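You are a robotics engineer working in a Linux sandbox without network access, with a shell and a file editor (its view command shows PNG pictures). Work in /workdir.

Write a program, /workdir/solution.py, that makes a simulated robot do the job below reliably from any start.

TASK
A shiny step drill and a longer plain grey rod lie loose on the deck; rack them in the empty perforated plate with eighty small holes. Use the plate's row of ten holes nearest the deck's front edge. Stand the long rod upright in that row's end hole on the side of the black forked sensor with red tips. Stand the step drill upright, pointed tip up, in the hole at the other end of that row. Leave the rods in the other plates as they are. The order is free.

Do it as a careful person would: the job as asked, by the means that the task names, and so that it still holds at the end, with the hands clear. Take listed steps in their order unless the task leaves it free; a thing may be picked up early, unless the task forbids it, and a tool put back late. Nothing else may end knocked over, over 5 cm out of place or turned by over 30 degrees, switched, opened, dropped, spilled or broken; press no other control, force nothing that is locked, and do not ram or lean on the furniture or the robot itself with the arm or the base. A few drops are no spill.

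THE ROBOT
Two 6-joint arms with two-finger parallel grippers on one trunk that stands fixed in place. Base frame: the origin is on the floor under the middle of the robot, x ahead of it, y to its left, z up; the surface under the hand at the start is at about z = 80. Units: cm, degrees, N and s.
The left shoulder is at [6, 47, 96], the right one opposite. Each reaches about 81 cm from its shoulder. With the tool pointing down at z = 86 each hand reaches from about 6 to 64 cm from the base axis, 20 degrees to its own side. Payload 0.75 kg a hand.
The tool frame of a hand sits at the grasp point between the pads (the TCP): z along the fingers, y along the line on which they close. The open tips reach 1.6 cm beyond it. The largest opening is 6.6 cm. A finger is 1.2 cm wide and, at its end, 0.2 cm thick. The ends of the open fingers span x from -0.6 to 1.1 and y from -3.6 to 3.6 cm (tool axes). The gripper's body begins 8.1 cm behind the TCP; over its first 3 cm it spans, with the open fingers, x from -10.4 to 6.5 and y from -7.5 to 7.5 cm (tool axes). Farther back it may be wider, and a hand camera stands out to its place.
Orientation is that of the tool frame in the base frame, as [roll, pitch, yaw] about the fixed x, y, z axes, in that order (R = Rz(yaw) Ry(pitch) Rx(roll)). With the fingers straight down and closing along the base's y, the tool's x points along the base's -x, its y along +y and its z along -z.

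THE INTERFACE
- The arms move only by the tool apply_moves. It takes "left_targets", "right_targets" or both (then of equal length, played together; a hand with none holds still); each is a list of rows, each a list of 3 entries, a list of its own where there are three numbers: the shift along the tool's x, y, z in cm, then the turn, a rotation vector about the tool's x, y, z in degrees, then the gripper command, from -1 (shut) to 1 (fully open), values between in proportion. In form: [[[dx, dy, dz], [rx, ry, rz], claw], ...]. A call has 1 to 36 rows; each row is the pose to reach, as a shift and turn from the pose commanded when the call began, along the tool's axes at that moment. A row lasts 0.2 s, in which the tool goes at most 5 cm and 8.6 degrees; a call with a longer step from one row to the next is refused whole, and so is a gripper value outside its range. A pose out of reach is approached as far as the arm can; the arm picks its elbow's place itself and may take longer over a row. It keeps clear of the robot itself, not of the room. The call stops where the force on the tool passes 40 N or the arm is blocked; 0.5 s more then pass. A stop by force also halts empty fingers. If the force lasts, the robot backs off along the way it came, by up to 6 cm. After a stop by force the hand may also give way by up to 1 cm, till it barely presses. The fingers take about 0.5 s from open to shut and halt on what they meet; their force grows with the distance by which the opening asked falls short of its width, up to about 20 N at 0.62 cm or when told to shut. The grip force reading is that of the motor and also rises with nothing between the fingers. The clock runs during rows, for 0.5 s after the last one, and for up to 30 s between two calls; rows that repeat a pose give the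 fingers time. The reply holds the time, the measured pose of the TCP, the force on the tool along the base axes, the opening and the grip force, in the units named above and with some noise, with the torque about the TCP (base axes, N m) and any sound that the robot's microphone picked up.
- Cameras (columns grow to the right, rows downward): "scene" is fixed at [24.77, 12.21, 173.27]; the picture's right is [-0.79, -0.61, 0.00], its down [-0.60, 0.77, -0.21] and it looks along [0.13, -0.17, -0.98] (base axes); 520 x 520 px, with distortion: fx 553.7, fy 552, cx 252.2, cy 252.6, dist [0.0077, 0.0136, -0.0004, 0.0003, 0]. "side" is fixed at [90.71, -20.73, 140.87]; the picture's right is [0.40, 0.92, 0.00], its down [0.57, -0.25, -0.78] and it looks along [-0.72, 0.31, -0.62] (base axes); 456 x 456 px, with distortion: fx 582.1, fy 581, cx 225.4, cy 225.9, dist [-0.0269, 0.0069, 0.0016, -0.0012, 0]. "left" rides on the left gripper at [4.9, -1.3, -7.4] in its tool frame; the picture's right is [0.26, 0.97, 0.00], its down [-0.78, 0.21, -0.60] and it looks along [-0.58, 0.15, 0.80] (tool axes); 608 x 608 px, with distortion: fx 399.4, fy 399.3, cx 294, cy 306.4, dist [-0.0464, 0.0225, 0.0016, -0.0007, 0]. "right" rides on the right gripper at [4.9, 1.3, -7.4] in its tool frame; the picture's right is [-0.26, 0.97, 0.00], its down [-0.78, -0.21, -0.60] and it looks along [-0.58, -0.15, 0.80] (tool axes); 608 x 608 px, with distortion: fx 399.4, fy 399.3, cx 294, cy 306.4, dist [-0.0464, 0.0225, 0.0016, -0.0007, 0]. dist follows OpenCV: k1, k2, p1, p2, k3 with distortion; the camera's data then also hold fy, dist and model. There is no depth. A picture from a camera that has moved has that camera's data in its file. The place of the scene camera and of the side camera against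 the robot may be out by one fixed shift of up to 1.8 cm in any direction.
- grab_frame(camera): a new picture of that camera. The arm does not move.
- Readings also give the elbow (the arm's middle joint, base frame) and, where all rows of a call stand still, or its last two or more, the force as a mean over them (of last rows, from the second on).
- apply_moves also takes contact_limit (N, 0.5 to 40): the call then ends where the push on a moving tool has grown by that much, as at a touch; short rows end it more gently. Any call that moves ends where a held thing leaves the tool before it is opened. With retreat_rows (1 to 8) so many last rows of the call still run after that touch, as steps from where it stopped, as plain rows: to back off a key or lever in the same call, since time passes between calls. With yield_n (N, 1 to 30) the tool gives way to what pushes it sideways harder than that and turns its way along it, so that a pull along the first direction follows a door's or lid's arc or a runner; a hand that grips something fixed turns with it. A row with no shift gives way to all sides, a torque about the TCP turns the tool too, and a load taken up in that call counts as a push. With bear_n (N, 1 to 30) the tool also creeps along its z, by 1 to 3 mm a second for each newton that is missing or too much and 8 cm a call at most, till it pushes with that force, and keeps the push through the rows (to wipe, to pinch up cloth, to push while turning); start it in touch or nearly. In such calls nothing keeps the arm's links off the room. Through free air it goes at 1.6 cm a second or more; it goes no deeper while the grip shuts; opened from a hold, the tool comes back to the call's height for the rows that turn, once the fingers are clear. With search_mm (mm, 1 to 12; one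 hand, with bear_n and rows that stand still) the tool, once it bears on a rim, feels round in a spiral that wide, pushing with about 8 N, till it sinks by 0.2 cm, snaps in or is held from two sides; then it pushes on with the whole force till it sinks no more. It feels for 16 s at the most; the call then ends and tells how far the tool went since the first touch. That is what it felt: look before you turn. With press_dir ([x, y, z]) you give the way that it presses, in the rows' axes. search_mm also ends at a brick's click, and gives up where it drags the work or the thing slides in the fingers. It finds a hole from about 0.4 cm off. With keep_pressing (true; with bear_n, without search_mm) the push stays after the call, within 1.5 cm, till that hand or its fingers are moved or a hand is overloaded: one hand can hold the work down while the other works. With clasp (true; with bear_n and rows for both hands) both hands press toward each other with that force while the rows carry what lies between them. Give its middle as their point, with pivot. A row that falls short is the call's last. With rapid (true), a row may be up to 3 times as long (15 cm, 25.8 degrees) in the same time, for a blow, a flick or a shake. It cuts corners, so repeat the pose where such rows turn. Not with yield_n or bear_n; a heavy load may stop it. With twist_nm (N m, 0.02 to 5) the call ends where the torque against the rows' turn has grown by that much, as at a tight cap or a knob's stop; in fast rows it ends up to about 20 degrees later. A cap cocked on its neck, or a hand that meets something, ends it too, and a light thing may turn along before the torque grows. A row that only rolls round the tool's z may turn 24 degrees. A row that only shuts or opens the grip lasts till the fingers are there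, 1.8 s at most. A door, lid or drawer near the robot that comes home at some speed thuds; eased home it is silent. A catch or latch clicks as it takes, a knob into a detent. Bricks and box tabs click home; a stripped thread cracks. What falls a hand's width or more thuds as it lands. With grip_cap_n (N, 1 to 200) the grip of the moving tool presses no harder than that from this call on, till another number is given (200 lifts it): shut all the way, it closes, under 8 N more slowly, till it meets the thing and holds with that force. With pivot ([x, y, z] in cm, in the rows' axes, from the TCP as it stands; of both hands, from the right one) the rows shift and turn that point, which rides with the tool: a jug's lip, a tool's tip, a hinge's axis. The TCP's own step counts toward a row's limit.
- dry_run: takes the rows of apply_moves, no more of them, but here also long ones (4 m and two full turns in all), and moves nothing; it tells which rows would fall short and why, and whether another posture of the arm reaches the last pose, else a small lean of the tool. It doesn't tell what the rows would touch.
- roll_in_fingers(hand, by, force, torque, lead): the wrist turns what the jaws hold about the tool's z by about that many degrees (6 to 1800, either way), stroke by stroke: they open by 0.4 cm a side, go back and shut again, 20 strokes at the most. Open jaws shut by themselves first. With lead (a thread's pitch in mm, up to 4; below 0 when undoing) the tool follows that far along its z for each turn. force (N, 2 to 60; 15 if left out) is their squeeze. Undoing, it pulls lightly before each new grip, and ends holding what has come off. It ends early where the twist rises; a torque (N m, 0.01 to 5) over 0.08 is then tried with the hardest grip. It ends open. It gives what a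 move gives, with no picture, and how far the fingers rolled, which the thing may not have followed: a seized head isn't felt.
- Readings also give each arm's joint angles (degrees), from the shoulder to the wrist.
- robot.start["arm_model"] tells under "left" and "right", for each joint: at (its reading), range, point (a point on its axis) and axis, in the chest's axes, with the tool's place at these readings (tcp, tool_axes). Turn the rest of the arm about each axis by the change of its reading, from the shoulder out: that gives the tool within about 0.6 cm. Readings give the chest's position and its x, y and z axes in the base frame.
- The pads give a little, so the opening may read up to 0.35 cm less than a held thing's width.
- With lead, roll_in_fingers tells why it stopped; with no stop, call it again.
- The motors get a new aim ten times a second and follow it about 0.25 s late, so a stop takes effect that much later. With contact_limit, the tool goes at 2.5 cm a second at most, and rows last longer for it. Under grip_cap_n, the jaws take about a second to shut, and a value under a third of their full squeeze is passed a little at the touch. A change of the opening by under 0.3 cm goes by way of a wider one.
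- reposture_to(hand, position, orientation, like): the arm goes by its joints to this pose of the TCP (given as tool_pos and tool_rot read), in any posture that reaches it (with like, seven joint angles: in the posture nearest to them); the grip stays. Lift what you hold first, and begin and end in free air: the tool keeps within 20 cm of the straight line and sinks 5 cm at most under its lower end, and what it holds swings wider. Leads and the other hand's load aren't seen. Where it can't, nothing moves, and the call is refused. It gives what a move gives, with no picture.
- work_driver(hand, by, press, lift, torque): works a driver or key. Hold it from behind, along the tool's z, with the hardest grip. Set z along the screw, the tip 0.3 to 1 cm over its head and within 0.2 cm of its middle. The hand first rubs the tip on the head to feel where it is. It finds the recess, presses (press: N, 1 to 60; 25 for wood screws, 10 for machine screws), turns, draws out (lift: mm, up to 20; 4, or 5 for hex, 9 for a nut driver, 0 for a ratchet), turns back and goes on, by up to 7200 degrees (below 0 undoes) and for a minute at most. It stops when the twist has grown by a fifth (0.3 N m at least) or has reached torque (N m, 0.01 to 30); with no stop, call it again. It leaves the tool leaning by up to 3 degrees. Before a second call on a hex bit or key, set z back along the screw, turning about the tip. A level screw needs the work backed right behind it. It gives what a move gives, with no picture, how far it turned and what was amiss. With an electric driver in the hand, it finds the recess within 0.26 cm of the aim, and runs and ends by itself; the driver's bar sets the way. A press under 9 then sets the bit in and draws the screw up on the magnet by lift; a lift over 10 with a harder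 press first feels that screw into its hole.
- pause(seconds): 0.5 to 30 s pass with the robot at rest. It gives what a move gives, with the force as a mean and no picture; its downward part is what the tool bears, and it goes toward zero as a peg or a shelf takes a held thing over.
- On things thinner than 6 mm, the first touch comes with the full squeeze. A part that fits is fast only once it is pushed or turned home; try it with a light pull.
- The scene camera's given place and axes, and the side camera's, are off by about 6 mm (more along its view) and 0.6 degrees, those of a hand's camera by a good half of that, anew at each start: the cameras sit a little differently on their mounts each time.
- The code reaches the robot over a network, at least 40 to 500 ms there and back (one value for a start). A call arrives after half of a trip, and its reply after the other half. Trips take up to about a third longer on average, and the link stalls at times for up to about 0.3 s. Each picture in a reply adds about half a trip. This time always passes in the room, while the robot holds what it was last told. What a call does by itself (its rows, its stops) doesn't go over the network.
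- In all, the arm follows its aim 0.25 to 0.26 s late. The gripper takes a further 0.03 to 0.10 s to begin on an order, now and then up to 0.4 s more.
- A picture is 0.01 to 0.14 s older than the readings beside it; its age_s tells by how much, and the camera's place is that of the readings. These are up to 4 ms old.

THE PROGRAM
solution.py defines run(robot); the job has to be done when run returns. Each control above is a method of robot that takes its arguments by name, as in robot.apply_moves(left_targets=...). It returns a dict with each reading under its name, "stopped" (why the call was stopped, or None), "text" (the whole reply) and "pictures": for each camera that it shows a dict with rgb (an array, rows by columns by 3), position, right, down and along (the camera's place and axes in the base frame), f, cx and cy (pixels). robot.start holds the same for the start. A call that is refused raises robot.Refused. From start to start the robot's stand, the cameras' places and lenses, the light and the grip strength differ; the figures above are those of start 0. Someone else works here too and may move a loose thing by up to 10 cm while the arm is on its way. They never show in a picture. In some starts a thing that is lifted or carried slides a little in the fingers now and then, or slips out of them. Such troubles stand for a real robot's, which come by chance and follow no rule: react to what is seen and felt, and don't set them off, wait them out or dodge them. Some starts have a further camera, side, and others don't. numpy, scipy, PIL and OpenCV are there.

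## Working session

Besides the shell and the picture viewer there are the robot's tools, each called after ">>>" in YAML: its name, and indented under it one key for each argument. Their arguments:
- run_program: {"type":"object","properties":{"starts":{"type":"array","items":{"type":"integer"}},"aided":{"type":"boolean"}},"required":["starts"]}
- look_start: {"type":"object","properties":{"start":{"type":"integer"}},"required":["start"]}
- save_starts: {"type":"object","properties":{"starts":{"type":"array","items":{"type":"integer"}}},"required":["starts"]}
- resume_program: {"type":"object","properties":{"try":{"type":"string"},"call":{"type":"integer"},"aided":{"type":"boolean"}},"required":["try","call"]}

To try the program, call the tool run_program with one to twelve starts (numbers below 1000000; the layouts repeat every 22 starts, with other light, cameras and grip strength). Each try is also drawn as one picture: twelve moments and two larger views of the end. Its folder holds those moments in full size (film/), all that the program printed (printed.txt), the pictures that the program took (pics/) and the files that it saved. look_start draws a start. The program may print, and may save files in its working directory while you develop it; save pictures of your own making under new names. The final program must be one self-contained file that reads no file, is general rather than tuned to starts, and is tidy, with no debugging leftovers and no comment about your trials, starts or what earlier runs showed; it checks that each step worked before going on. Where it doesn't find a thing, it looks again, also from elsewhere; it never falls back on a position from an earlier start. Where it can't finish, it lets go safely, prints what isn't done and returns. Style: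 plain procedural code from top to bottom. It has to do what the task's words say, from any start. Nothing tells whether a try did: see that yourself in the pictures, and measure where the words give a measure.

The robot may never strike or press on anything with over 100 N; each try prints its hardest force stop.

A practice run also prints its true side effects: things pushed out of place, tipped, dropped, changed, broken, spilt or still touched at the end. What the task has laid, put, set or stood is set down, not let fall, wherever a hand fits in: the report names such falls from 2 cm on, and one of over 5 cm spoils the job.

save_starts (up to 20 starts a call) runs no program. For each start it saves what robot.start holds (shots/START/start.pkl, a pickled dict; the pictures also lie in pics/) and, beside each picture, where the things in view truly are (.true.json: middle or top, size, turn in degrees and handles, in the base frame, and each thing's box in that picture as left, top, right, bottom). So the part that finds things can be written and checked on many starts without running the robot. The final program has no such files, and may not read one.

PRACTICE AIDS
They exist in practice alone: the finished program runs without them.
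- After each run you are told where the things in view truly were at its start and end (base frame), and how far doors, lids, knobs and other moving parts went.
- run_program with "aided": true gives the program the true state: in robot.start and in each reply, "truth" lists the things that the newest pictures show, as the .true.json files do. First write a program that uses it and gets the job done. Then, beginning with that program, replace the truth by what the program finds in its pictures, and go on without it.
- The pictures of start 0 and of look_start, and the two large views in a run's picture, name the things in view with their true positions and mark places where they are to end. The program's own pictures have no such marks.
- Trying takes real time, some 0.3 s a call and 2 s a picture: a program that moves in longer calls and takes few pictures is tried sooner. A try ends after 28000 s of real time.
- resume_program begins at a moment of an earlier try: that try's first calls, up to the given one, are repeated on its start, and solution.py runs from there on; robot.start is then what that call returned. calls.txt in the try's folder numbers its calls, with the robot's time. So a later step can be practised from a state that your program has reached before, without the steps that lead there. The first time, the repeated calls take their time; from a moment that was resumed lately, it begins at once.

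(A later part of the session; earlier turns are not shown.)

```bash
cd /workdir && ls -la . src dev && wc -l src/*.py && cat src/a_*.py src/b_*.py src/c_*.py src/d_*.py
```

```text
.:
total 80
drwxr-xr-x  8 agent agent  4096 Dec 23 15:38 .
drwxr-xr-x 22 root  root   4096 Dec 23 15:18 ..
drwxr-xr-x  2 agent agent  4096 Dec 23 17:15 dev
drwxr-xr-x  2 agent agent  4096 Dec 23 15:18 pics
drwxr-xr-x 11 agent agent  4096 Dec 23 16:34 runs
drwxr-xr-x 24 agent agent  4096 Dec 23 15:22 shots
-rw-r--r--  1 agent agent 46611 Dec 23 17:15 solution.py
drwxr-xr-x  2 agent agent  4096 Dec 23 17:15 src
drwxr-xr-x  3 agent agent  4096 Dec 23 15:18 start0

dev:
total 1636
drwxr-xr-x 2 agent agent    4096 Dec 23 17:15 .
drwxr-xr-x 8 agent agent    4096 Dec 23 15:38 ..
-rw-r--r-- 1 agent agent    1894 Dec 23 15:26 base.py
-rw-r--r-- 1 agent agent   46611 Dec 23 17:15 core.py
-rw-r--r-- 1 agent agent    1116 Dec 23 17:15 dbg.py
-rw-r--r-- 1 agent agent   44155 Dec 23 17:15 final.py
-rw-r--r-- 1 agent agent    2386 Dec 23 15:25 lib.py
-rw-r--r-- 1 agent agent   39137 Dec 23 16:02 m1.png
-rw-r--r-- 1 agent agent 1407579 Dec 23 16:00 m2.png
-rw-r--r-- 1 agent agent     273 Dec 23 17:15 mk.sh
-rw-r--r-- 1 agent agent     661 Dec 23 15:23 mont.py
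-rw-r--r-- 1 agent agent    2123 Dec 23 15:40 p1.py
-rw-r--r-- 1 agent agent    3281 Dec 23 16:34 p2.py
-rw-r--r-- 1 agent agent    1206 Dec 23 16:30 p3.py
-rw-r--r-- 1 agent agent    3401 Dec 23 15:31 plate0.py
-rw-r--r-- 1 agent agent     686 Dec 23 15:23 summ.py
-rw-r--r-- 1 agent agent     404 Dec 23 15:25 t1.py
-rw-r--r-- 1 agent agent     698 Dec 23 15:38 t10.py
-rw-r--r-- 1 agent agent     978 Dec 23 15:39 t11.py
-rw-r--r-- 1 agent agent     386 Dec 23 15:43 t12.py
-rw-r--r-- 1 agent agent    1138 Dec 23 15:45 t13.py
-rw-r--r-- 1 agent agent     482 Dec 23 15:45 t14.py
-rw-r--r-- 1 agent agent    2414 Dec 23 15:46 t15.py
-rw-r--r-- 1 agent agent     895 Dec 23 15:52 t16.py
-rw-r--r-- 1 agent agent     782 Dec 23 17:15 t17.py
-rw-r--r-- 1 agent agent    1011 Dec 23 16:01 t18.py
-rw-r--r-- 1 agent agent     253 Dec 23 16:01 t19.py
-rw-r--r-- 1 agent agent     902 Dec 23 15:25 t2.py
-rw-r--r-- 1 agent agent    1095 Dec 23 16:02 t20.py
-rw-r--r-- 1 agent agent     914 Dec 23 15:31 t3.py
-rw-r--r-- 1 agent agent     588 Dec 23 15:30 t4.py
-rw-r--r-- 1 agent agent     566 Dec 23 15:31 t5.py
-rw-r--r-- 1 agent agent    1143 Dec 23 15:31 t6.py
-rw-r--r-- 1 agent agent     932 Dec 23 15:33 t7.py
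-rw-r--r-- 1 agent agent    1131 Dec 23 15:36 t8.py
-rw-r--r-- 1 agent agent     517 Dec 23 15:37 t9.py

src:
total 72
drwxr-xr-x 2 agent agent 4096 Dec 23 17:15 .
drwxr-xr-x 8 agent agent 4096 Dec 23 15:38 ..
-rw-r--r-- 1 agent agent 1526 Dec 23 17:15 a_head.py
-rw-r--r-- 1 agent agent 2290 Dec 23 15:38 b_cam.py
-rw-r--r-- 1 agent agent 3911 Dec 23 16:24 c_deck.py
-rw-r--r-- 1 agent agent 5008 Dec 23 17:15 d_arm.py
-rw-r--r-- 1 agent agent 7573 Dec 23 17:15 e_plate.py
-rw-r--r-- 1 agent agent 5842 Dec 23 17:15 f_rod.py
-rw-r--r-- 1 agent agent 3337 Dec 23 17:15 g_plan.py
-rw-r--r-- 1 agent agent 3067 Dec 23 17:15 h_find.py
-rw-r--r-- 1 agent agent 4356 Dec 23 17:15 i_pick.py
-rw-r--r-- 1 agent agent 6391 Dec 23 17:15 j_rack.py
-rw-r--r-- 1 agent agent 2194 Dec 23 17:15 k_job.py
   59 src/a_head.py
   52 src/b_cam.py
   74 src/c_deck.py
  122 src/d_arm.py
  151 src/e_plate.py
  110 src/f_rod.py
   74 src/g_plan.py
   77 src/h_find.py
  102 src/i_pick.py
  139 src/j_rack.py
   49 src/k_job.py
 1009 total
"""Rack the step drill and the long rod in the end holes of the empty plate's front row."""
from itertools import product

import cv2
import numpy as np
from scipy.optimize import least_squares
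from scipy.spatial import cKDTree
from scipy.spatial.transform import Rotation

UP = np.array([0.0, 0.0, 1.0])
OTHER = {"left": "right", "right": "left"}
SIDE = {"left": 1, "right": -1}

DECK_Z = 80.0
PLATE_Z = 89.0
GUARD_Z = 95.2
HOLE_DEPTH = 2.5
PITCH = np.array([1.74, 1.72])
RADIUS = 0.545
LENGTH = {"drill": 8.2, "rod": 11.8}
FOOT_TO_GRIP = {"drill": 4.9, "rod": 5.2}

PICK_LEAN = 30
TIP = 4.5
APPROACHES = {"left": (-12, -6, 0, -18, 10), "right": (-24, -21, -18, -15, -12, -8)}
GRIP_POINT = np.array([0.2, 0.0, 1.1])
LENS = {"left": np.array([4.9, -1.3, -7.4]), "right": np.array([4.9, 1.3, -7.4])}

S = {}


# ---------------------------------------------------------------- geometry

def unit(v):
    v = np.asarray(v, float)
    return v / np.linalg.norm(v, axis=-1, keepdims=True)


def turn(rotvec):
    return Rotation.from_rotvec(rotvec, degrees=True).as_matrix()


def turn_of(matrix):
    return Rotation.from_matrix(matrix).as_rotvec(degrees=True)


def heading(degrees):
    return np.array([np.cos(np.radians(degrees)), np.sin(np.radians(degrees)), 0.0])


def bearing(v):
    return float(np.degrees(np.arctan2(v[1], v[0])))


def leaning(azimuth, lean):
    """Tool axes: the fingers lean from straight down toward the azimuth, camera underneath."""
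    return turn([0, 0, azimuth]) @ turn([0, 180 - lean, 0])


# ---------------------------------------------------------------- cameras

def camera_of(picture):
    u, _, v = np.linalg.svd(np.array([picture["right"], picture["down"], picture["along"]], float))
    rgb = np.asarray(picture["rgb"], np.uint8)
    return {"at": np.array(picture["position"], float), "axes": u @ v, "rgb": rgb,
            "grey": cv2.cvtColor(rgb, cv2.COLOR_RGB2GRAY).astype(np.float32),
            "K": np.array([[picture["f"], 0, picture["cx"]],
                           [0, picture.get("fy", picture["f"]), picture["cy"]], [0, 0, 1.0]]),
            "dist": np.array(picture.get("dist", np.zeros(5)), float)}


def project(cam, points):
    """Pixels of points; those behind or far beside the camera land outside the picture."""
    c = (np.asarray(points, float) - cam["at"]) @ cam["axes"].T
    depth = np.maximum(c[..., 2], 1e-3)
    x, y = np.clip(c[..., 0] / depth, -1.3, 1.3), np.clip(c[..., 1] / depth, -1.3, 1.3)
    k1, k2, p1, p2, k3 = cam["dist"]
    r = x * x + y * y
    g = 1 + r * (k1 + r * (k2 + r * k3))
    K = cam["K"]
    return np.stack([K[0, 0] * (x * g + 2 * p1 * x * y + p2 * (r + 2 * x * x)) + K[0, 2],
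                     K[1, 1] * (y * g + p1 * (r + 2 * y * y) + 2 * p2 * x * y) + K[1, 2]], -1)


def rays(cam, pixels):
    flat = cv2.undistortPoints(np.asarray(pixels, float).reshape(-1, 1, 2), cam["K"], cam["dist"]).reshape(-1, 2)
    return unit(np.c_[flat, np.ones(len(flat))] @ cam["axes"])


def on_level(cam, pixels, z):
    d = rays(cam, pixels)
    return cam["at"] + d * ((z - cam["at"][2]) / np.minimum(d[:, 2], -1e-3))[:, None]


def in_view(cam, pixels, border=2):
    rows, columns = cam["grey"].shape
    return ((pixels[..., 0] > border) & (pixels[..., 0] < columns - 1 - border)
            & (pixels[..., 1] > border) & (pixels[..., 1] < rows - 1 - border))


def sample(image, pixels):
    flat = pixels.reshape(-1, pixels.shape[-2], 2).astype(np.float32)
    values = cv2.remap(image, flat[..., 0], flat[..., 1], cv2.INTER_LINEAR, borderMode=cv2.BORDER_REPLICATE)
    return values.reshape(pixels.shape[:-1])


def shifted(cam, change):
    """The camera turned by change[:3] (degrees, base axes) and moved by change[3:]."""
    return dict(cam, at=cam["at"] + change[3:6], axes=cam["axes"] @ turn(change[:3]).T)


# ---------------------------------------------------------------- things lying on the deck

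def deck_patch(cam, origin, along, a, b):
    """Log brightness of the level of a lying rod's axis, on a grid along and across a direction."""
    points = origin + a[:, None, None] * along + b[None, :, None] * np.cross(UP, along)
    pixels = project(cam, points)
    return np.log(sample(cam["grey"], pixels) + 10), in_view(cam, pixels)


def measure_bar(cam, middle, along, length):
    """Ends, direction and flutes of a bar on the deck, or None if it isn't a whole, free bar."""
    step = 0.05
    a, b = np.arange(-length / 2 - 1.6, length / 2 + 1.6, step), np.arange(-1.8, 1.81, step)
    blur = max(1.0, 0.7 * np.linalg.norm(cam["at"] - middle) / cam["K"][0, 0] / step)
    for _ in range(3):
        patch, seen = deck_patch(cam, middle, along, a, b)
        patch = cv2.GaussianBlur(patch, (0, 0), blur)
        across, lengthwise = np.abs(np.gradient(patch, axis=1)) / step, np.abs(np.gradient(patch, axis=0)) / step
        busy = cv2.blur(across, (int(2 * RADIUS / step) + 3, 1))
        body = np.abs(a) < length / 2 - 0.5
        centres = b[np.argmax(busy[body] * (np.abs(b) < 0.9), axis=1)]
        slope, offset = np.polyfit(a[body], centres, 1)
        middle = middle + offset * np.cross(UP, along)
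        along = unit(along + slope * np.cross(UP, along))
    core = np.abs(b) < 0.4
    profile = across[:, core].mean(1)
    level = np.median(profile[body])
    inside = np.flatnonzero(profile > 0.35 * level)
    runs = np.split(inside, np.flatnonzero(np.diff(inside) > 0.5 / step) + 1)
    run_ = max(runs, key=len)
    if len(run_) < 4 / step or run_[0] < 0.6 / step or run_[-1] > len(a) - 0.6 / step:
        return None
    first, last = run_[0], run_[-1]
    near = slice(first - 10, last + 11)
    if not seen[near][:, np.abs(b) < 1.0].all():
        return None
    flanks = [np.median(patch[near][:, side * b > 1.2]) for side in (-1, 1)]
    calm = np.median(across[near][:, np.abs(b) > 1.2])
    if np.ptp(flanks) > 0.6 or level < max(0.35, 3.5 * calm):
        return None
    for beyond in (patch[first - 11:first - 7].mean(0), patch[last + 8:last + 12].mean(0)):
        if abs(beyond[core].mean() - np.mean(flanks)) > 0.6 and np.ptp(beyond) > 0.6:
            return None
    n = int(2.4 / step)
    flutes = [lengthwise[first + 8:first + 8 + n, core].mean(), lengthwise[last - 8 - n:last - 8, core].mean()]
    sign = 1 if flutes[0] > flutes[1] else -1
    return {"middle": middle + along * (a[first] + a[last]) / 2, "to_foot": sign * along,
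            "length": a[last] - a[first], "flutes": max(flutes) / (min(flutes) + 0.03), "contrast": level / calm}


def bars_on_deck(cam):
    step = 0.1
    xs, ys = np.arange(16, 52, step), np.arange(-50, 50, step)
    origin = np.array([0, 0, DECK_Z + RADIUS])
    patch, seen = deck_patch(cam, origin, heading(0), xs, ys)
    patch = cv2.GaussianBlur(patch, (0, 0), 0.7)
    ground = cv2.medianBlur(np.clip((patch - 2) * 70, 0, 255).astype(np.uint8), 41) / 70 + 2
    bars = []
    for contrast in (0.3, 0.2, 0.45, 0.13):
        mask = ((np.abs(patch - ground) > contrast) & seen).astype(np.uint8)
        mask = cv2.morphologyEx(mask, cv2.MORPH_CLOSE, cv2.getStructuringElement(cv2.MORPH_ELLIPSE, (7, 7)))
        for outline in cv2.findContours(mask, cv2.RETR_LIST, cv2.CHAIN_APPROX_SIMPLE)[0]:
            (column, row), (w, h), angle = cv2.minAreaRect(outline)
            if not (6.0 < max(w, h) * step < 14.5 and 0.5 < min(w, h) * step < 2.6):
                continue
            middle = origin + [xs[0] + row * step, ys[0] + column * step, 0]
            if any(np.linalg.norm(middle - bar["middle"]) < 1.0 for bar in bars):
                continue
            bar = measure_bar(cam, middle, heading(90 - angle if w > h else -angle), max(w, h) * step)
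            if bar:
                bars.append(bar)
    return bars


# ---------------------------------------------------------------- arms

JOINTS = [0, 1, 3, 4, 5, 6]
SLACK = np.array([0.5, 2.6, 1.2, 0.9, 0.9, 1.0])


def read_arm_models(start):
    chest = np.array(start["chest position"], float)
    for hand in OTHER:
        m = start["arm_model"][hand]
        u, _, v = np.linalg.svd(np.array(m["tool_axes"], float).T)
        S[hand] = {"at": np.array(m["at"], float)[JOINTS], "range": np.array(m["range"], float)[JOINTS],
                   "point": np.array(m["point"], float)[JOINTS] + chest, "axis": unit(np.array(m["axis"])[JOINTS]),
                   "tcp": np.array(m["tcp"], float) + chest, "tool": u @ v, "claw": 1.0, "error": None}


def forward(hand, q):
    """Tool place, tool axes and the tool's motion (cm, degrees) for a degree of each joint."""
    arm = S[hand]
    R, t, points, axes = np.eye(3), np.zeros(3), [], []
    for step, point, axis in zip(turn((q - arm["at"])[:, None] * arm["axis"]), arm["point"], arm["axis"]):
        points.append(R @ point + t)
        axes.append(R @ axis)
        t, R = t + R @ (point - step @ point), R @ step
    p = R @ arm["tcp"] + t
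    return p, R @ arm["tool"], np.c_[np.radians(np.cross(axes, p - np.array(points))), axes].T


def inverse(hand, p, R, seed=None):
    """Joint angles with the elbow and wrist bent the usual way, or None if there are none."""
    low, high = S[hand]["range"].T + [[4], [-4]]
    low[2], low[4] = 22, 12
    weight = np.array([1, 1, 1, 0.3, 0.3, 0.3])
    for start in ([seed] if seed is not None else []) + [[45, 25, 75, 0, 60, roll] for roll in (0, -110, 110)]:
        q = np.clip(np.array(start, float), low, high)
        for _ in range(40):
            here, axes, J = forward(hand, q)
            miss, J = weight * np.r_[p - here, turn_of(R @ axes.T)], weight[:, None] * J
            if np.linalg.norm(miss) < 0.01:
                return q
            step = np.linalg.solve(J.T @ J + 2e-4 * np.eye(6), J.T @ miss)
            q = np.clip(q + step * min(1, 30 / np.abs(step).max()), low, high)
    return None


def pose(hand):
    now = S["now"]
    return (np.array(now[hand + "_tool_pos"], float),
            Rotation.from_euler("xyz", now[hand + "_tool_rot"], degrees=True).as_matrix())


def joints(hand):
    return np.array(S["now"][hand + "_joint angles"], float)[JOINTS]


def gap(hand):
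    return float(S["now"][hand + "_finger_gap"])


def look(name):
    return camera_of(S["robot"].grab_frame(camera=name)["pictures"][name])


def play(hand, steps, **options):
    """One call through (shift, turn) pairs in base axes, counted from the present command."""
    R = pose(hand)[1]
    rows = [[(R.T @ shift).tolist(), (R.T @ rotvec).tolist(), S[hand]["claw"]] for shift, rotvec in steps]
    try:
        S["now"] = S["robot"].apply_moves(**{hand + "_targets": rows}, **options)
    except S["robot"].Refused as refusal:
        print("A move was refused:", refusal)
        return False
    if S["now"]["stopped"] and "contact_limit" not in options: note("STOP " + S["now"]["stopped"][:150], hand)  #DBG
    return S["now"]["stopped"] is None


def nudge(hand, shift, rotvec=(0, 0, 0), speed=2.0, **options):
    shift, rotvec = np.array(shift, float), np.array(rotvec, float)
    n = int(np.clip(np.ceil(max(np.linalg.norm(shift) / speed, np.linalg.norm(rotvec) / 5)), 1, 35))
    return play(hand, [(shift * k / n, rotvec * k / n) for k in [*range(1, n + 1), n]], **options)


def set_claw(hand, opening):
    claw = float(np.clip(opening / 3.3 - 1, -1, 1))
    if claw != S[hand]["claw"]:
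        S[hand]["claw"] = claw
        play(hand, [(np.zeros(3), np.zeros(3))] * 4)


def travel(hand, p, R, speed=2.5):
    """Straight to a pose, the wrist turning as its joints run evenly; tells whether it got there."""
    q0 = joints(hand)
    q1 = inverse(hand, p, R, q0)
    if q1 is None:
        return False
    p0 = pose(hand)[0]
    n = int(np.ceil(max(np.linalg.norm(p - p0) / speed, np.linalg.norm(q1 - q0) / 6.5, 2)))
    places = [p0 + (p - p0) * k / n for k in range(n + 1)]
    axes = [forward(hand, q0 + (q1 - q0) * k / n)[1] for k in range(n + 1)]
    for first in range(0, n, 18):
        steps = [(places[k] - places[first], turn_of(axes[k] @ axes[first].T))
                 for k in range(first + 1, min(first + 18, n) + 1)]
        if not play(hand, fine_enough(steps)):
            return False
    here, now = pose(hand)
    miss, twist = p - here, turn_of(R @ now.T)
    if np.linalg.norm(miss) > 1.0 or np.linalg.norm(twist) > 3:
        nudge(hand, 0.7 * miss, 0.7 * twist)
    return np.linalg.norm(p - pose(hand)[0]) < 2.0


def fine_enough(steps):
    """The same way with a row put in wherever one would be too long."""
    rows, last = [], (np.zeros(3), np.zeros(3))
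    for shift, rotvec in steps:
        if np.linalg.norm(turn_of(turn(rotvec) @ turn(last[1]).T)) > 8.3:
            rows.append(((shift + last[0]) / 2, (rotvec + last[1]) / 2))
        last = (shift, rotvec)
        rows.append(last)
    return rows
```

```bash
cd /workdir && cat src/e_*.py src/f_*.py src/g_*.py
```

```text
# ---------------------------------------------------------------- the plate

GRID = np.array([(i, j) for i in range(8) for j in range(10)])


def hole_at(plate, cells):
    """Top of the holes (row from the front, column from the right)."""
    return plate["corner"] + (np.asarray(cells, float) * PITCH) @ plate["axes"][:2]


def end_hole(plate, side):
    return hole_at(plate, (0, 9 if side == "left" else 0))


def dark_ovals(cam):
    """Rows of column, row, short and long diameter of the dark oval spots."""
    grey = cv2.GaussianBlur(cam["grey"], (0, 0), 0.6)
    found = []
    for level in (0.42, 0.56, 0.72):
        for size in (61, 15):
            ground = cv2.morphologyEx(grey, cv2.MORPH_CLOSE, np.ones((size, size), np.uint8))
            for outline in cv2.findContours((grey < level * ground).astype(np.uint8),
                                            cv2.RETR_LIST, cv2.CHAIN_APPROX_NONE)[0]:
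                area = -cv2.contourArea(outline, True)
                if not 10 <= len(outline) <= 260 or area < 8 or not in_view(cam, outline, 0).all():
                    continue
                (u, v), (w, h), _ = cv2.fitEllipse(outline)
                if 0.9 < area / (np.pi * w * h / 4 + 1e-9) < 1.06 and cv2.arcLength(outline, True) < 2.0 * (w + h) + 2:
                    same = [f for f in found if abs(f[0] - u) < 0.4 * w and abs(f[1] - v) < 0.4 * w]
                    if all(h > 1.25 * f[3] for f in same):
                        found = [f for f in found if f not in same] + [(u, v, w + 1, h + 1)]
    return np.array(found).reshape(-1, 4)


def lattices(cam, ovals):
    """Groups of ovals that lie on a square grid of the plate's pitch: (cells, pixels) of each."""
    if len(ovals) < 10:
        return []
    flat = on_level(cam, ovals[:, :2], PLATE_Z)
    size = ovals[:, 3] / cam["K"][0, 0] * ((flat - cam["at"]) @ cam["axes"][2])
    keep = (size > 0.7) & (size < 2.3)
    ovals, flat = ovals[keep], flat[keep, :2]
    groups, used = [], np.zeros(len(flat), bool)
    tree = cKDTree(flat)
    for seed in np.argsort(-ovals[:, 2]):
        d = flat - flat[seed]
        n = np.linalg.norm(d, axis=1) / PITCH[0]
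        near = [k for k in np.argsort(n)[1:9] if 0.6 < n[k] < 1.5]
        if used[seed] or len(near) < 3:
            continue
        ahead, aside = (d[max(near, key=lambda k: abs(d[k, c]) / n[k])] for c in (0, 1))
        if abs(unit(ahead)[0]) < 0.85 or abs(unit(aside)[1]) < 0.85:
            continue
        cells, queue = {(0, 0): seed}, [((0, 0), ahead * np.sign(ahead[0]), aside * np.sign(aside[1]))]
        while queue:
            (i, j), ahead, aside = queue.pop(0)
            for di, dj in ((1, 0), (-1, 0), (0, 1), (0, -1)):
                miss, k = tree.query(flat[cells[i, j]] + di * ahead + dj * aside)
                if (i + di, j + dj) not in cells and miss < 0.2 * PITCH[0] and k not in cells.values():
                    cells[i + di, j + dj] = k
                    step = flat[k] - flat[cells[i, j]]
                    queue.append(((i + di, j + dj), (ahead + step * di) / 2 if di else ahead,
                                  (aside + step * dj) / 2 if dj else aside))
        members = list(cells.values())
        if len(cells) >= 10 and np.ptp(list(cells), axis=0).min() >= 2:
            used[members] = True
            groups.append((np.array(list(cells)), ovals[members, :2]))
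    return groups


def spot_pixels(cam, holes):
    """Where the dark middles of holes show; the chamfer and perspective pull them toward the camera."""
    d = holes - cam["at"]
    level = np.linalg.norm(d[:, :2], axis=1) + 1e-6
    hidden = 0.08 * level / np.maximum(-d[:, 2], 1.0)
    pull = (hidden + np.minimum(hidden, 0.08)) / 2 + 0.36 * level / (d * d).sum(1)
    return project(cam, holes - (pull / level)[:, None] * d * [1, 1, 0])


def fit_camera(cam, holes, pixels):
    def misses(change):
        return np.r_[(spot_pixels(shifted(cam, change), holes) - pixels).ravel(), change * 0.02]
    rough = least_squares(misses, np.zeros(6), loss="soft_l1", f_scale=1.0)
    return shifted(cam, least_squares(misses, rough.x, loss="cauchy", f_scale=0.4).x)


def hole_likeness(cam, plate, cells):
    """For each cell how much darker its middle is than the ring round it (0 to 1); NaN out of view."""
    corners = np.array([(i, j) for i in (-0.5, 0, 0.5) for j in (-0.5, 0, 0.5) if i or j])
    middle = spot_pixels(cam, hole_at(plate, cells))
    around = project(cam, hole_at(plate, cells[:, None] + corners))
    rim = np.sort(sample(cam["grey"], around), axis=1)[:, 1]
    likeness = np.clip(1 - (sample(cam["grey"], middle) + 12) / (rim + 12), 0, 0.5) * 2
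    return np.where(in_view(cam, middle) & in_view(cam, around).all(1), likeness, np.nan)


def placements(cam, plate, cells, pixels):
    """The camera's true pose for each way the 8 by 10 holes can cover a lattice, with its evidence."""
    cells = cells - np.round(cells.mean(0) - [3.5, 4.5]).astype(int)
    slide = (hole_at(plate, cells) - on_level(cam, pixels, PLATE_Z)).mean(0)
    fitted = fit_camera(dict(cam, at=cam["at"] + slide), hole_at(plate, cells), pixels)
    wide = np.array([(i, j) for i in range(-4, 12) for j in range(-5, 15)])
    evidence = np.nan_to_num(hole_likeness(fitted, plate, wide) - 0.25).reshape(16, 20)
    return [(evidence[i:i + 8, j:j + 10].sum(),
             dict(fitted, at=fitted["at"] - hole_at(plate, (i - 4, j - 5)) + plate["corner"]))
            for i in range(9) for j in range(11)]


def located(cam, plate, doubt):
    """The camera with its pose measured against the plate, or None; doubt is that of its given place."""
    ovals = dark_ovals(cam)
    options = [(score - (np.linalg.norm(option["at"] - cam["at"]) / doubt) ** 2 / 2, option)
               for cells, pixels in sorted(lattices(cam, ovals), key=lambda g: -len(g[0]))[:3]
               for score, option in placements(cam, plate, cells, pixels)]
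    if not options:
        return None
    score, best = max(options, key=lambda option: option[0])
    rival = max(s for s, option in options if np.linalg.norm(option["at"] - best["at"]) > 1.2)
    if score < 6 or score - rival < 1.0:
        return None
    holes = hole_at(plate, GRID)
    for reach in (3.0, 1.5):
        miss, k = cKDTree(ovals[:, :2]).query(spot_pixels(best, holes))
        matched = miss < reach
        if matched.sum() < 10:
            return None
        best = fit_camera(best, holes[matched], ovals[k[matched], :2])
    best = dict(best, matched=int(matched.sum()), margin=score - rival)  #DBG
    return best


def plate_as_seen(cam, true_cam, plate):
    """The plate's pose in the base frame if the camera's given pose is believed."""
    flat = on_level(cam, project(true_cam, hole_at(plate, GRID[:30])), PLATE_Z)
    yaw = bearing(flat[9::10].mean(0) - flat[0::10].mean(0)) - 90
    seen = {"corner": np.zeros(3), "axes": turn([0, 0, yaw]).T}
    return dict(seen, corner=(flat - hole_at(seen, GRID[:30])).mean(0))


def empty_plate(cam):
    """The plate that shows eighty open holes in this picture, or None."""
    model = {"corner": np.array([0, 0, PLATE_Z]), "axes": np.eye(3)}
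    for cells, pixels in lattices(cam, dark_ovals(cam)):
        if len(cells) >= 40:
            true_cam = max(placements(cam, model, cells, pixels), key=lambda option: option[0])[1]
            is_open = (np.nan_to_num(hole_likeness(true_cam, model, GRID)) > 0.3).reshape(8, 10)
            if is_open.sum() >= 70 and is_open.sum(0).min() >= 4 and is_open.sum(1).min() >= 5:
                return plate_as_seen(cam, true_cam, model)
    return None


# ---------------------------------------------------------------- a rod seen by the hand cameras

def side_frame(cam, foot, axis):
    """Unit vectors across the rod as the camera sees it and from the rod toward the camera."""
    toward = cam["at"] - foot
    toward = unit(toward - (toward @ axis) * axis)
    return np.cross(axis, toward), toward


def edge_strength(cam, points, outward, step):
    """How much the picture changes across each point, from 0 to 1; most where it is brighter outside."""
    rise = sample(cam["grey"], project(cam, points + step * outward)) - sample(cam["grey"], project(cam, points - step * outward))
    rise = np.where(rise > 0, rise, -0.6 * rise)
    return rise / (rise + 12) * in_view(cam, project(cam, points))


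def pixel_size(cam, point):
    return float((point - cam["at"]) @ cam["axes"][2] / cam["K"][0, 0])


def find_flanks(cam, foot, axis, span, reach, widths=(1.0,)):
    """The rod's two outline edges in one picture: rays to the edge points, their sides and weights."""
    across = side_frame(cam, foot, axis)[0]
    s = np.arange(span[0], span[1], 0.1)
    centres = foot + s[:, None] * axis
    pixel = pixel_size(cam, centres.mean(0))
    step = pixel / 2
    n = int((max(reach) + RADIUS * max(widths)) / step) + 8
    u = np.arange(-n, n + 1) * step
    points = centres[:, None] + u[None, :, None] * across
    strength = {side: edge_strength(cam, points, side * across, 0.9 * pixel) for side in (-1, 1)}
    low, high = (np.linspace(-r, r, 2 * int(min(r / step, 20)) + 1) for r in reach)
    low, high, width = (g.ravel() for g in np.meshgrid(low, high, widths))
    line = low[:, None] + (high - low)[:, None] * np.linspace(0, 1, len(s))
    columns = {side: np.round((line + side * RADIUS * width[:, None]) / step).astype(int) + n for side in (-1, 1)}
    rows = np.arange(len(s))
    score = sum(np.sqrt(strength[side][rows, columns[side]].mean(1)) for side in (-1, 1))
    best = np.argmax(score - 0.04 * ((low / reach[0]) ** 2 + (high / reach[1]) ** 2))
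    found, sides, weights = [], [], []
    for side in (-1, 1):
        window = columns[side][best][:, None] + np.arange(-3, 4)
        values = strength[side][rows[:, None], window]
        peak = np.clip(values.argmax(1), 1, 5)
        a, b, c = (values[rows, peak + k] for k in (-1, 0, 1))
        offset = u[window[rows, peak]] + step * np.clip((c - a) / (2 * np.maximum(2 * b - a - c, 1e-3)), -1, 1)
        found.append(unit(centres + offset[:, None] * across - cam["at"]))
        sides.append(np.full(len(s), side))
        weights.append(np.clip((b - 0.25) / 0.45, 0, 1) * (b >= np.maximum(a, c)))
    weights = np.concatenate(weights)
    return {"cam": cam, "rays": np.concatenate(found), "sides": np.concatenate(sides), "weights": weights,
            "pixel": pixel, "clear": float(weights.mean())}


def end_strength(cam, foot, axis, slides):
    """How clearly the rim of the rod's flat end shows at each distance up the axis; NaN out of view."""
    across, toward = side_frame(cam, foot, axis)
    angles = np.radians(np.arange(-60, 61, 6))[:, None]
    facing = np.sign((cam["at"] - foot) @ axis)
    rims = foot + slides[:, None, None] * axis + (RADIUS - 0.02) * (np.sin(angles) * across + facing * np.cos(angles) * toward)
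    strength = edge_strength(cam, rims, -axis, 1.1 * pixel_size(cam, foot)).mean(1)
    return np.where(in_view(cam, project(cam, rims), 4).all(1), strength, np.nan)


def find_end(views, foot, axis, lowest):
    """The foot slid along the axis to where the views agree on its rim, above the height lowest; or None."""
    slides = np.arange(-1.6, 1.6, 0.02)
    strength = np.nan_to_num(np.fmin.reduce([end_strength(view, foot, axis, slides) for view in views]))
    score = (strength - 0.12 * np.abs(slides)) * (foot[2] + slides * axis[2] > lowest)
    best = np.argmax(score)
    S["dbg"] = "end %.2f %.2f" % (slides[best], strength[best])  #DBG
    return foot + slides[best] * axis if score[best] > 0.38 else None


def fit_axis(flanks, foot, axis, span, doubt):
    """The axis that both outline edges touch in every picture; doubt (cm) ties it to the given one."""
    a = unit(np.cross(axis, flanks[0]["cam"]["at"] - foot))
    plane = np.array([a, np.cross(axis, a)])

    def line(x):
        low = foot + x[:2] @ plane
        return low, unit(foot + span[1] * axis + x[2:4] @ plane - low)

    def misses(x):
        low, along = line(x)
        out = [x[:4] / doubt, x[4:] / 0.25]
        for f, blur in zip(flanks, x[4:]):
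            beside = unit(np.cross(f["rays"], along)) @ (f["cam"]["at"] - low)
            out.append(0.7 * f["weights"] * ((beside - f["sides"] * RADIUS) / f["pixel"] - f["sides"] * blur))
        return np.concatenate(out)
    rough = least_squares(misses, np.zeros(4 + len(flanks)))
    return line(least_squares(misses, rough.x, loss="soft_l1", f_scale=0.4).x)


def measure_rod(views, foot, axis, grip, ground):
    """A held piece, from the holder's view and perhaps the watcher's, starting from a guess of it."""
    end = None
    for reaches, widths in ((((0.6, 0.4), (1.1, 0.6)), np.linspace(0.88, 1.12, 9)),
                            (((0.1, 0.1), (0.15, 0.15)), (0.97, 1.0, 1.03))):
        first = 0.2 + max(ground - foot[2], 0)
        span = (first, max(first + 1.2, min((grip - foot) @ axis - 1.0, 4.2)))
        flanks = [find_flanks(view, foot, axis, span, reach, widths if view is views[0] else (1.0,))
                  for view, reach in zip(views, reaches)]
        foot, axis = fit_axis(flanks, foot, axis, span, 0.4)
        if foot[2] > ground + 0.9:
            end = find_end(views, foot, axis, ground + 0.4)
            foot = foot if end is None else end
    return {"foot": foot, "axis": axis, "free": (grip - foot) @ axis, "end seen": end is not None,
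            "clear": min(f["clear"] for f in flanks)}


# ---------------------------------------------------------------- room for the hands

def hull_points():
    boxes = [(-1.2, 1.6, 4.4, -4, -1.5), (-2.7, 2.7, 5.5, -7.5, -4), (-2.2, 2.2, 7.5, -10, -7.5),
             (2.7, 6.5, 2.8, -10, -7.3), (-10.4, 0, 2.8, -15, -9.9), (-3.5, 3.5, 3.5, -22, -10)]
    return np.array([(x, y, z) for x0, x1, half, z0, z1 in boxes
                     for x in np.linspace(x0, x1, 4) for y in np.linspace(-half, half, 7) for z in np.linspace(z0, z1, 4)])


HULL = hull_points()
TIPS = np.array([(0.3, y, z) for y in (-3.6, 0, 3.6) for z in (0, 1.6)])


def headroom(plate, p, R):
    """Least height of the gripper's body over the robot's stand, the deck, the machine and its guard."""
    points = p + HULL @ R.T
    ahead, aside, _ = plate["axes"] @ (points - plate["corner"]).T
    ground = np.select([(ahead > -9.5) & (aside < -4.0), ahead > -5, ahead > -7.5, ahead > -13, points[:, 0] < 18],
                       [GUARD_Z, PLATE_Z, 86.0, DECK_Z + 1.2, 83.0], DECK_Z)
    return float((points[:, 2] - ground).min())


def apart(first, second):
    """Least distance between two grippers at these poses."""
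    a, b = (p + np.r_[HULL, TIPS] @ R.T for p, R in (first, second))
    return float(cKDTree(a).query(b)[0].min())


def easy(hand, p, R, elbow, wrist):
    """Whether the arm reaches a pose without being stretched out or having its wrist straight."""
    q = inverse(hand, p, R)
    return q is not None and q[2] > elbow and q[4] > wrist


def picking(point, toward, lean):
    """The pose that grips a lying rod at point, the fingers leaning along it, camera on top."""
    R = leaning(bearing(toward) + 180, -lean)
    return point - R @ GRIP_POINT, R


def can_pick(hand, plate, point, toward, lean):
    p, R = picking(point, toward, lean)
    return headroom(plate, p, R) > 1.0 and all(easy(hand, p + height * UP, R, 26, 14) for height in (0, 11))


def racking(hole, azimuth, height, tip=0):
    """The pose that holds a rod upright, or tipped forward, with its grip so high above the hole."""
    R = leaning(azimuth, 90 - PICK_LEAN - tip)
    return hole + height * UP - R @ GRIP_POINT, R


def watching(hand, target, azimuth, lean, distance):
    """The pose whose camera sees the target just beyond the finger tips."""
    R = leaning(azimuth, lean)
    return target - distance * R @ unit([0, 0, 3] - LENS[hand]) - R @ LENS[hand], R


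def stations(hand, plate, hole):
    """The holding hand's azimuth at the hole and a pose for the other hand to watch from the side."""
    other = OTHER[hand]
    for azimuth in bearing(plate["axes"][0]) + np.array(APPROACHES[hand]):
        poses = [racking(hole, azimuth, height, TIP) for height in (2.5, 5.5, 8)]
        if not all(easy(hand, p, R, 30, 20) for p, R in poses):
            continue
        poses += [(poses[2][0] - back * heading(azimuth), poses[2][1]) for back in (6, 12)]
        for angle in (65, 58, 72, 50, 43):
            for lean, distance in ((40, 24), (42, 26), (45, 29), (48, 32)):
                watch = watching(other, hole + 1.5 * UP, azimuth + SIDE[hand] * angle, lean, distance)
                if (easy(other, *watch, 30, 20) and headroom(plate, *watch) > 2.5
                        and min(apart(watch, held) for held in poses) > 4.0):
                    return azimuth, watch
    return None, None
```

```bash
cd /workdir && cat src/h_*.py src/i_*.py
```

```text
# ---------------------------------------------------------------- looking for things

def park(hand):
    """Back and to the side, fingers down."""
    p = np.array([28, 32 * SIDE[hand], 108.0])
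    if np.linalg.norm(pose(hand)[0] - p) > 3:
        travel(hand, p, leaning(-20 * SIDE[hand], 0), 3.5)


def views_of_machine():
    """Pictures that may show the plate: the first ones, then new ones from elsewhere."""
    first = S["robot"].start["pictures"]
    fixed = [name for name in ("scene", "side") if name in first]
    for name in fixed + list(OTHER):
        yield camera_of(first[name])
    for hand in OTHER:
        park(hand)
    for name in fixed:
        yield look(name)
    for hand, x, y in (("left", 38, 0), ("right", 42, -10), ("left", 38, 15), ("right", 36, -22), ("left", 36, 28)):
        travel(hand, np.array([x, y, 108.0]), leaning(0, 22))
        yield look(hand)
        park(hand)


def red_tips_side(cams, plate):
    """The side of the plate on which the sensor's red tips show, or None."""
    votes = {"left": 0, "right": 0}
    for cam in cams:
        rgb = cam["rgb"].astype(float)
        red = (rgb[..., 0] > 1.45 * rgb[..., 1:].max(-1) + 12).astype(np.uint8)
        _, _, stats, middles = cv2.connectedComponentsWithStats(red)
        for middle in middles[1:][stats[1:, cv2.CC_STAT_AREA] >= 12]:
            ahead, aside, _ = plate["axes"] @ (on_level(cam, middle, PLATE_Z - HOLE_DEPTH)[0] - hole_at(plate, (3.5, 4.5)))
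            if abs(ahead) < 13 and 11 < abs(aside) < 27:
                votes["left" if aside > 0 else "right"] += 1
    side = max(votes, key=votes.get)
    return side if votes[side] >= votes[OTHER[side]] + 2 else None


def find_plate():
    """The empty plate and the side of it that the sensor is on; None for what isn't found."""
    cams, plate, side = [], None, None
    for cam in views_of_machine():
        cams.append(cam)
        plate = plate or empty_plate(cam)
        side = plate and red_tips_side(cams, plate)
        if side:
            break
    return plate, side


def lying(kind, hand):
    """The drill or the rod as this hand's camera shows it on the deck, placed by its known length."""
    set_claw(hand, 6.6)
    cam = look(hand)
    bars = [bar for bar in bars_on_deck(cam)
            if abs(bar["length"] / LENGTH[kind] - 1) < 0.15 and (kind == "rod" or bar["flutes"] > 1.6)]
    if not bars:
        return None
    bar = max(bars, key=lambda bar: bar["contrast"])
    return dict(bar, middle=cam["at"] + (bar["middle"] - cam["at"]) * LENGTH[kind] / bar["length"])


def search_deck(kind, hand, plate):
    """Looks over the deck from several places, first with this hand, then with the other."""
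    middle = hole_at(plate, (0, 4.5))[1]
    for seeker in (hand, OTHER[hand]):
        park(OTHER[seeker])
        for x, aside in ((27, 9), (33, 20), (22, 0), (25, 30)):
            travel(seeker, np.array([x, middle + SIDE[seeker] * aside, 107]), leaning(0, 0), 3.5)
            bar = lying(kind, seeker)
            if bar:
                return bar
    return None


# ---------------------------------------------------------------- picking up and laying down

def holding(hand):
    return S[hand]["claw"] == -1 and 0.5 < gap(hand) < 1.4


def touch_deck(hand, z):
    """Down till the fingers touch; z is where the tool should be by then."""
    for _ in range(3):
        nudge(hand, (z - 1.8 - pose(hand)[0][2]) * UP, speed=0.25, contact_limit=5)
        note("touch %.2f" % (pose(hand)[0][2] - z), hand)  #DBG
        if pose(hand)[0][2] < z + 0.9:
            break


def pick_up(kind, hand, plate, middle, toward, lean, offset):
    """Grips the piece so far toward one end from its middle and lifts it; tells whether it is held."""
    set_claw(hand, 6.6)
    height = 11
    for _ in range(8):
        p, R = picking(middle + offset * toward, toward, lean)
        travel(hand, p + height * UP, R)
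        bar = lying(kind, hand)
        note("pick look %d %s" % (height, bar and (bar["middle"], round(bearing(bar["to_foot"])), "L%.1f f%.1f" % (bar["length"], bar["flutes"]))))  #DBG
        if bar is None and height < 20:
            height = 20
            continue
        if bar is None or (kind == "drill" and offset and bar["to_foot"] @ toward < 0):
            return False
        along = bar["to_foot"] * np.sign(bar["to_foot"] @ toward)
        moved = np.linalg.norm(bar["middle"] - middle) + 8 * np.linalg.norm(along - toward)
        middle, toward = bar["middle"], along
        if height == 6 and moved < 2:
            break
        if moved > 4 and not can_pick(hand, plate, middle + offset * toward, toward, lean):
            return False
        height = 11 if moved > 6 else 6
    else:
        return False
    p, R = picking(middle + offset * toward, toward, lean)
    set_claw(hand, 3.6)
    travel(hand, p + 2.0 * UP, R, 1.2)
    touch_deck(hand, p[2])
    set_claw(hand, 0)
    note("shut", hand)  #DBG
    if not holding(hand):
        set_claw(hand, 3.6)
    nudge(hand, 11 * UP, speed=1.2)
    note("lifted", hand)  #DBG
    return holding(hand)


def resting_place(plate, hand):
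    """A place on the deck in front of this hand's hole."""
    return (end_hole(plate, hand) - 24.5 * plate["axes"][0]) * [1, 1, 0] + (DECK_Z + RADIUS) * UP


def lay_down(hand, point, toward, lean):
    """Lays what the hand holds on the deck and lifts the open fingers."""
    p, R = picking(point, toward, lean)
    for height, speed in ((12, 2.5), (4, 1.2)):
        if holding(hand):
            travel(hand, p + height * UP, R, speed)
    if holding(hand):
        touch_deck(hand, p[2])
    set_claw(hand, 3.0)
    nudge(hand, 12 * UP)
    set_claw(hand, 6.6)


def lay_better(kind, hand, plate, bar):
    """Moves a piece that lies awkwardly to where this hand can take it; tells whether that could be tried."""
    place = resting_place(plate, hand)
    for mover, lean, sign, angle in product((hand, OTHER[hand]), (18, 30), (1, -1), (10, -10, 30, -30)):
        ahead = heading(SIDE[hand] * angle)
        if (can_pick(hand, plate, place, ahead, PICK_LEAN)
                and can_pick(mover, plate, bar["middle"], sign * bar["to_foot"], lean)
                and can_pick(mover, plate, place, (sign if kind == "drill" else 1) * ahead, lean)):
            note("lay better %s %s %s %s" % (mover, lean, sign, angle))  #DBG
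            park(OTHER[mover])
            if pick_up(kind, mover, plate, bar["middle"], sign * bar["to_foot"], lean, 0):
                lay_down(mover, place, (sign if kind == "drill" else 1) * ahead, lean)
            return True
    return False


def measure_hold(kind, hand):
    """How the piece sits in the fingers, or None if it sits badly for racking."""
    cam, (p, R) = look(hand), pose(hand)
    grip, axis = p + R @ GRIP_POINT, R @ leaning(0, 90 - PICK_LEAN).T @ UP
    rod = measure_rod([cam], grip - FOOT_TO_GRIP[kind] * axis, axis, grip, DECK_Z)
    note("hold %s %s free %.2f clear %.2f %s" % (R.T @ (rod["foot"] - p), R.T @ rod["axis"], rod["free"], rod["clear"], S["dbg"]))  #DBG
    if rod["clear"] > 0.35 and rod["end seen"] and 3.9 < rod["free"] < 6.1:
        return in_camera(cam, rod)
    return None


def in_camera(cam, rod):
    """A held piece in the axes of the holder's camera, where it stays while the hand moves."""
    return {"foot": cam["axes"] @ (rod["foot"] - cam["at"]), "axis": cam["axes"] @ rod["axis"], "free": rod["free"]}
```

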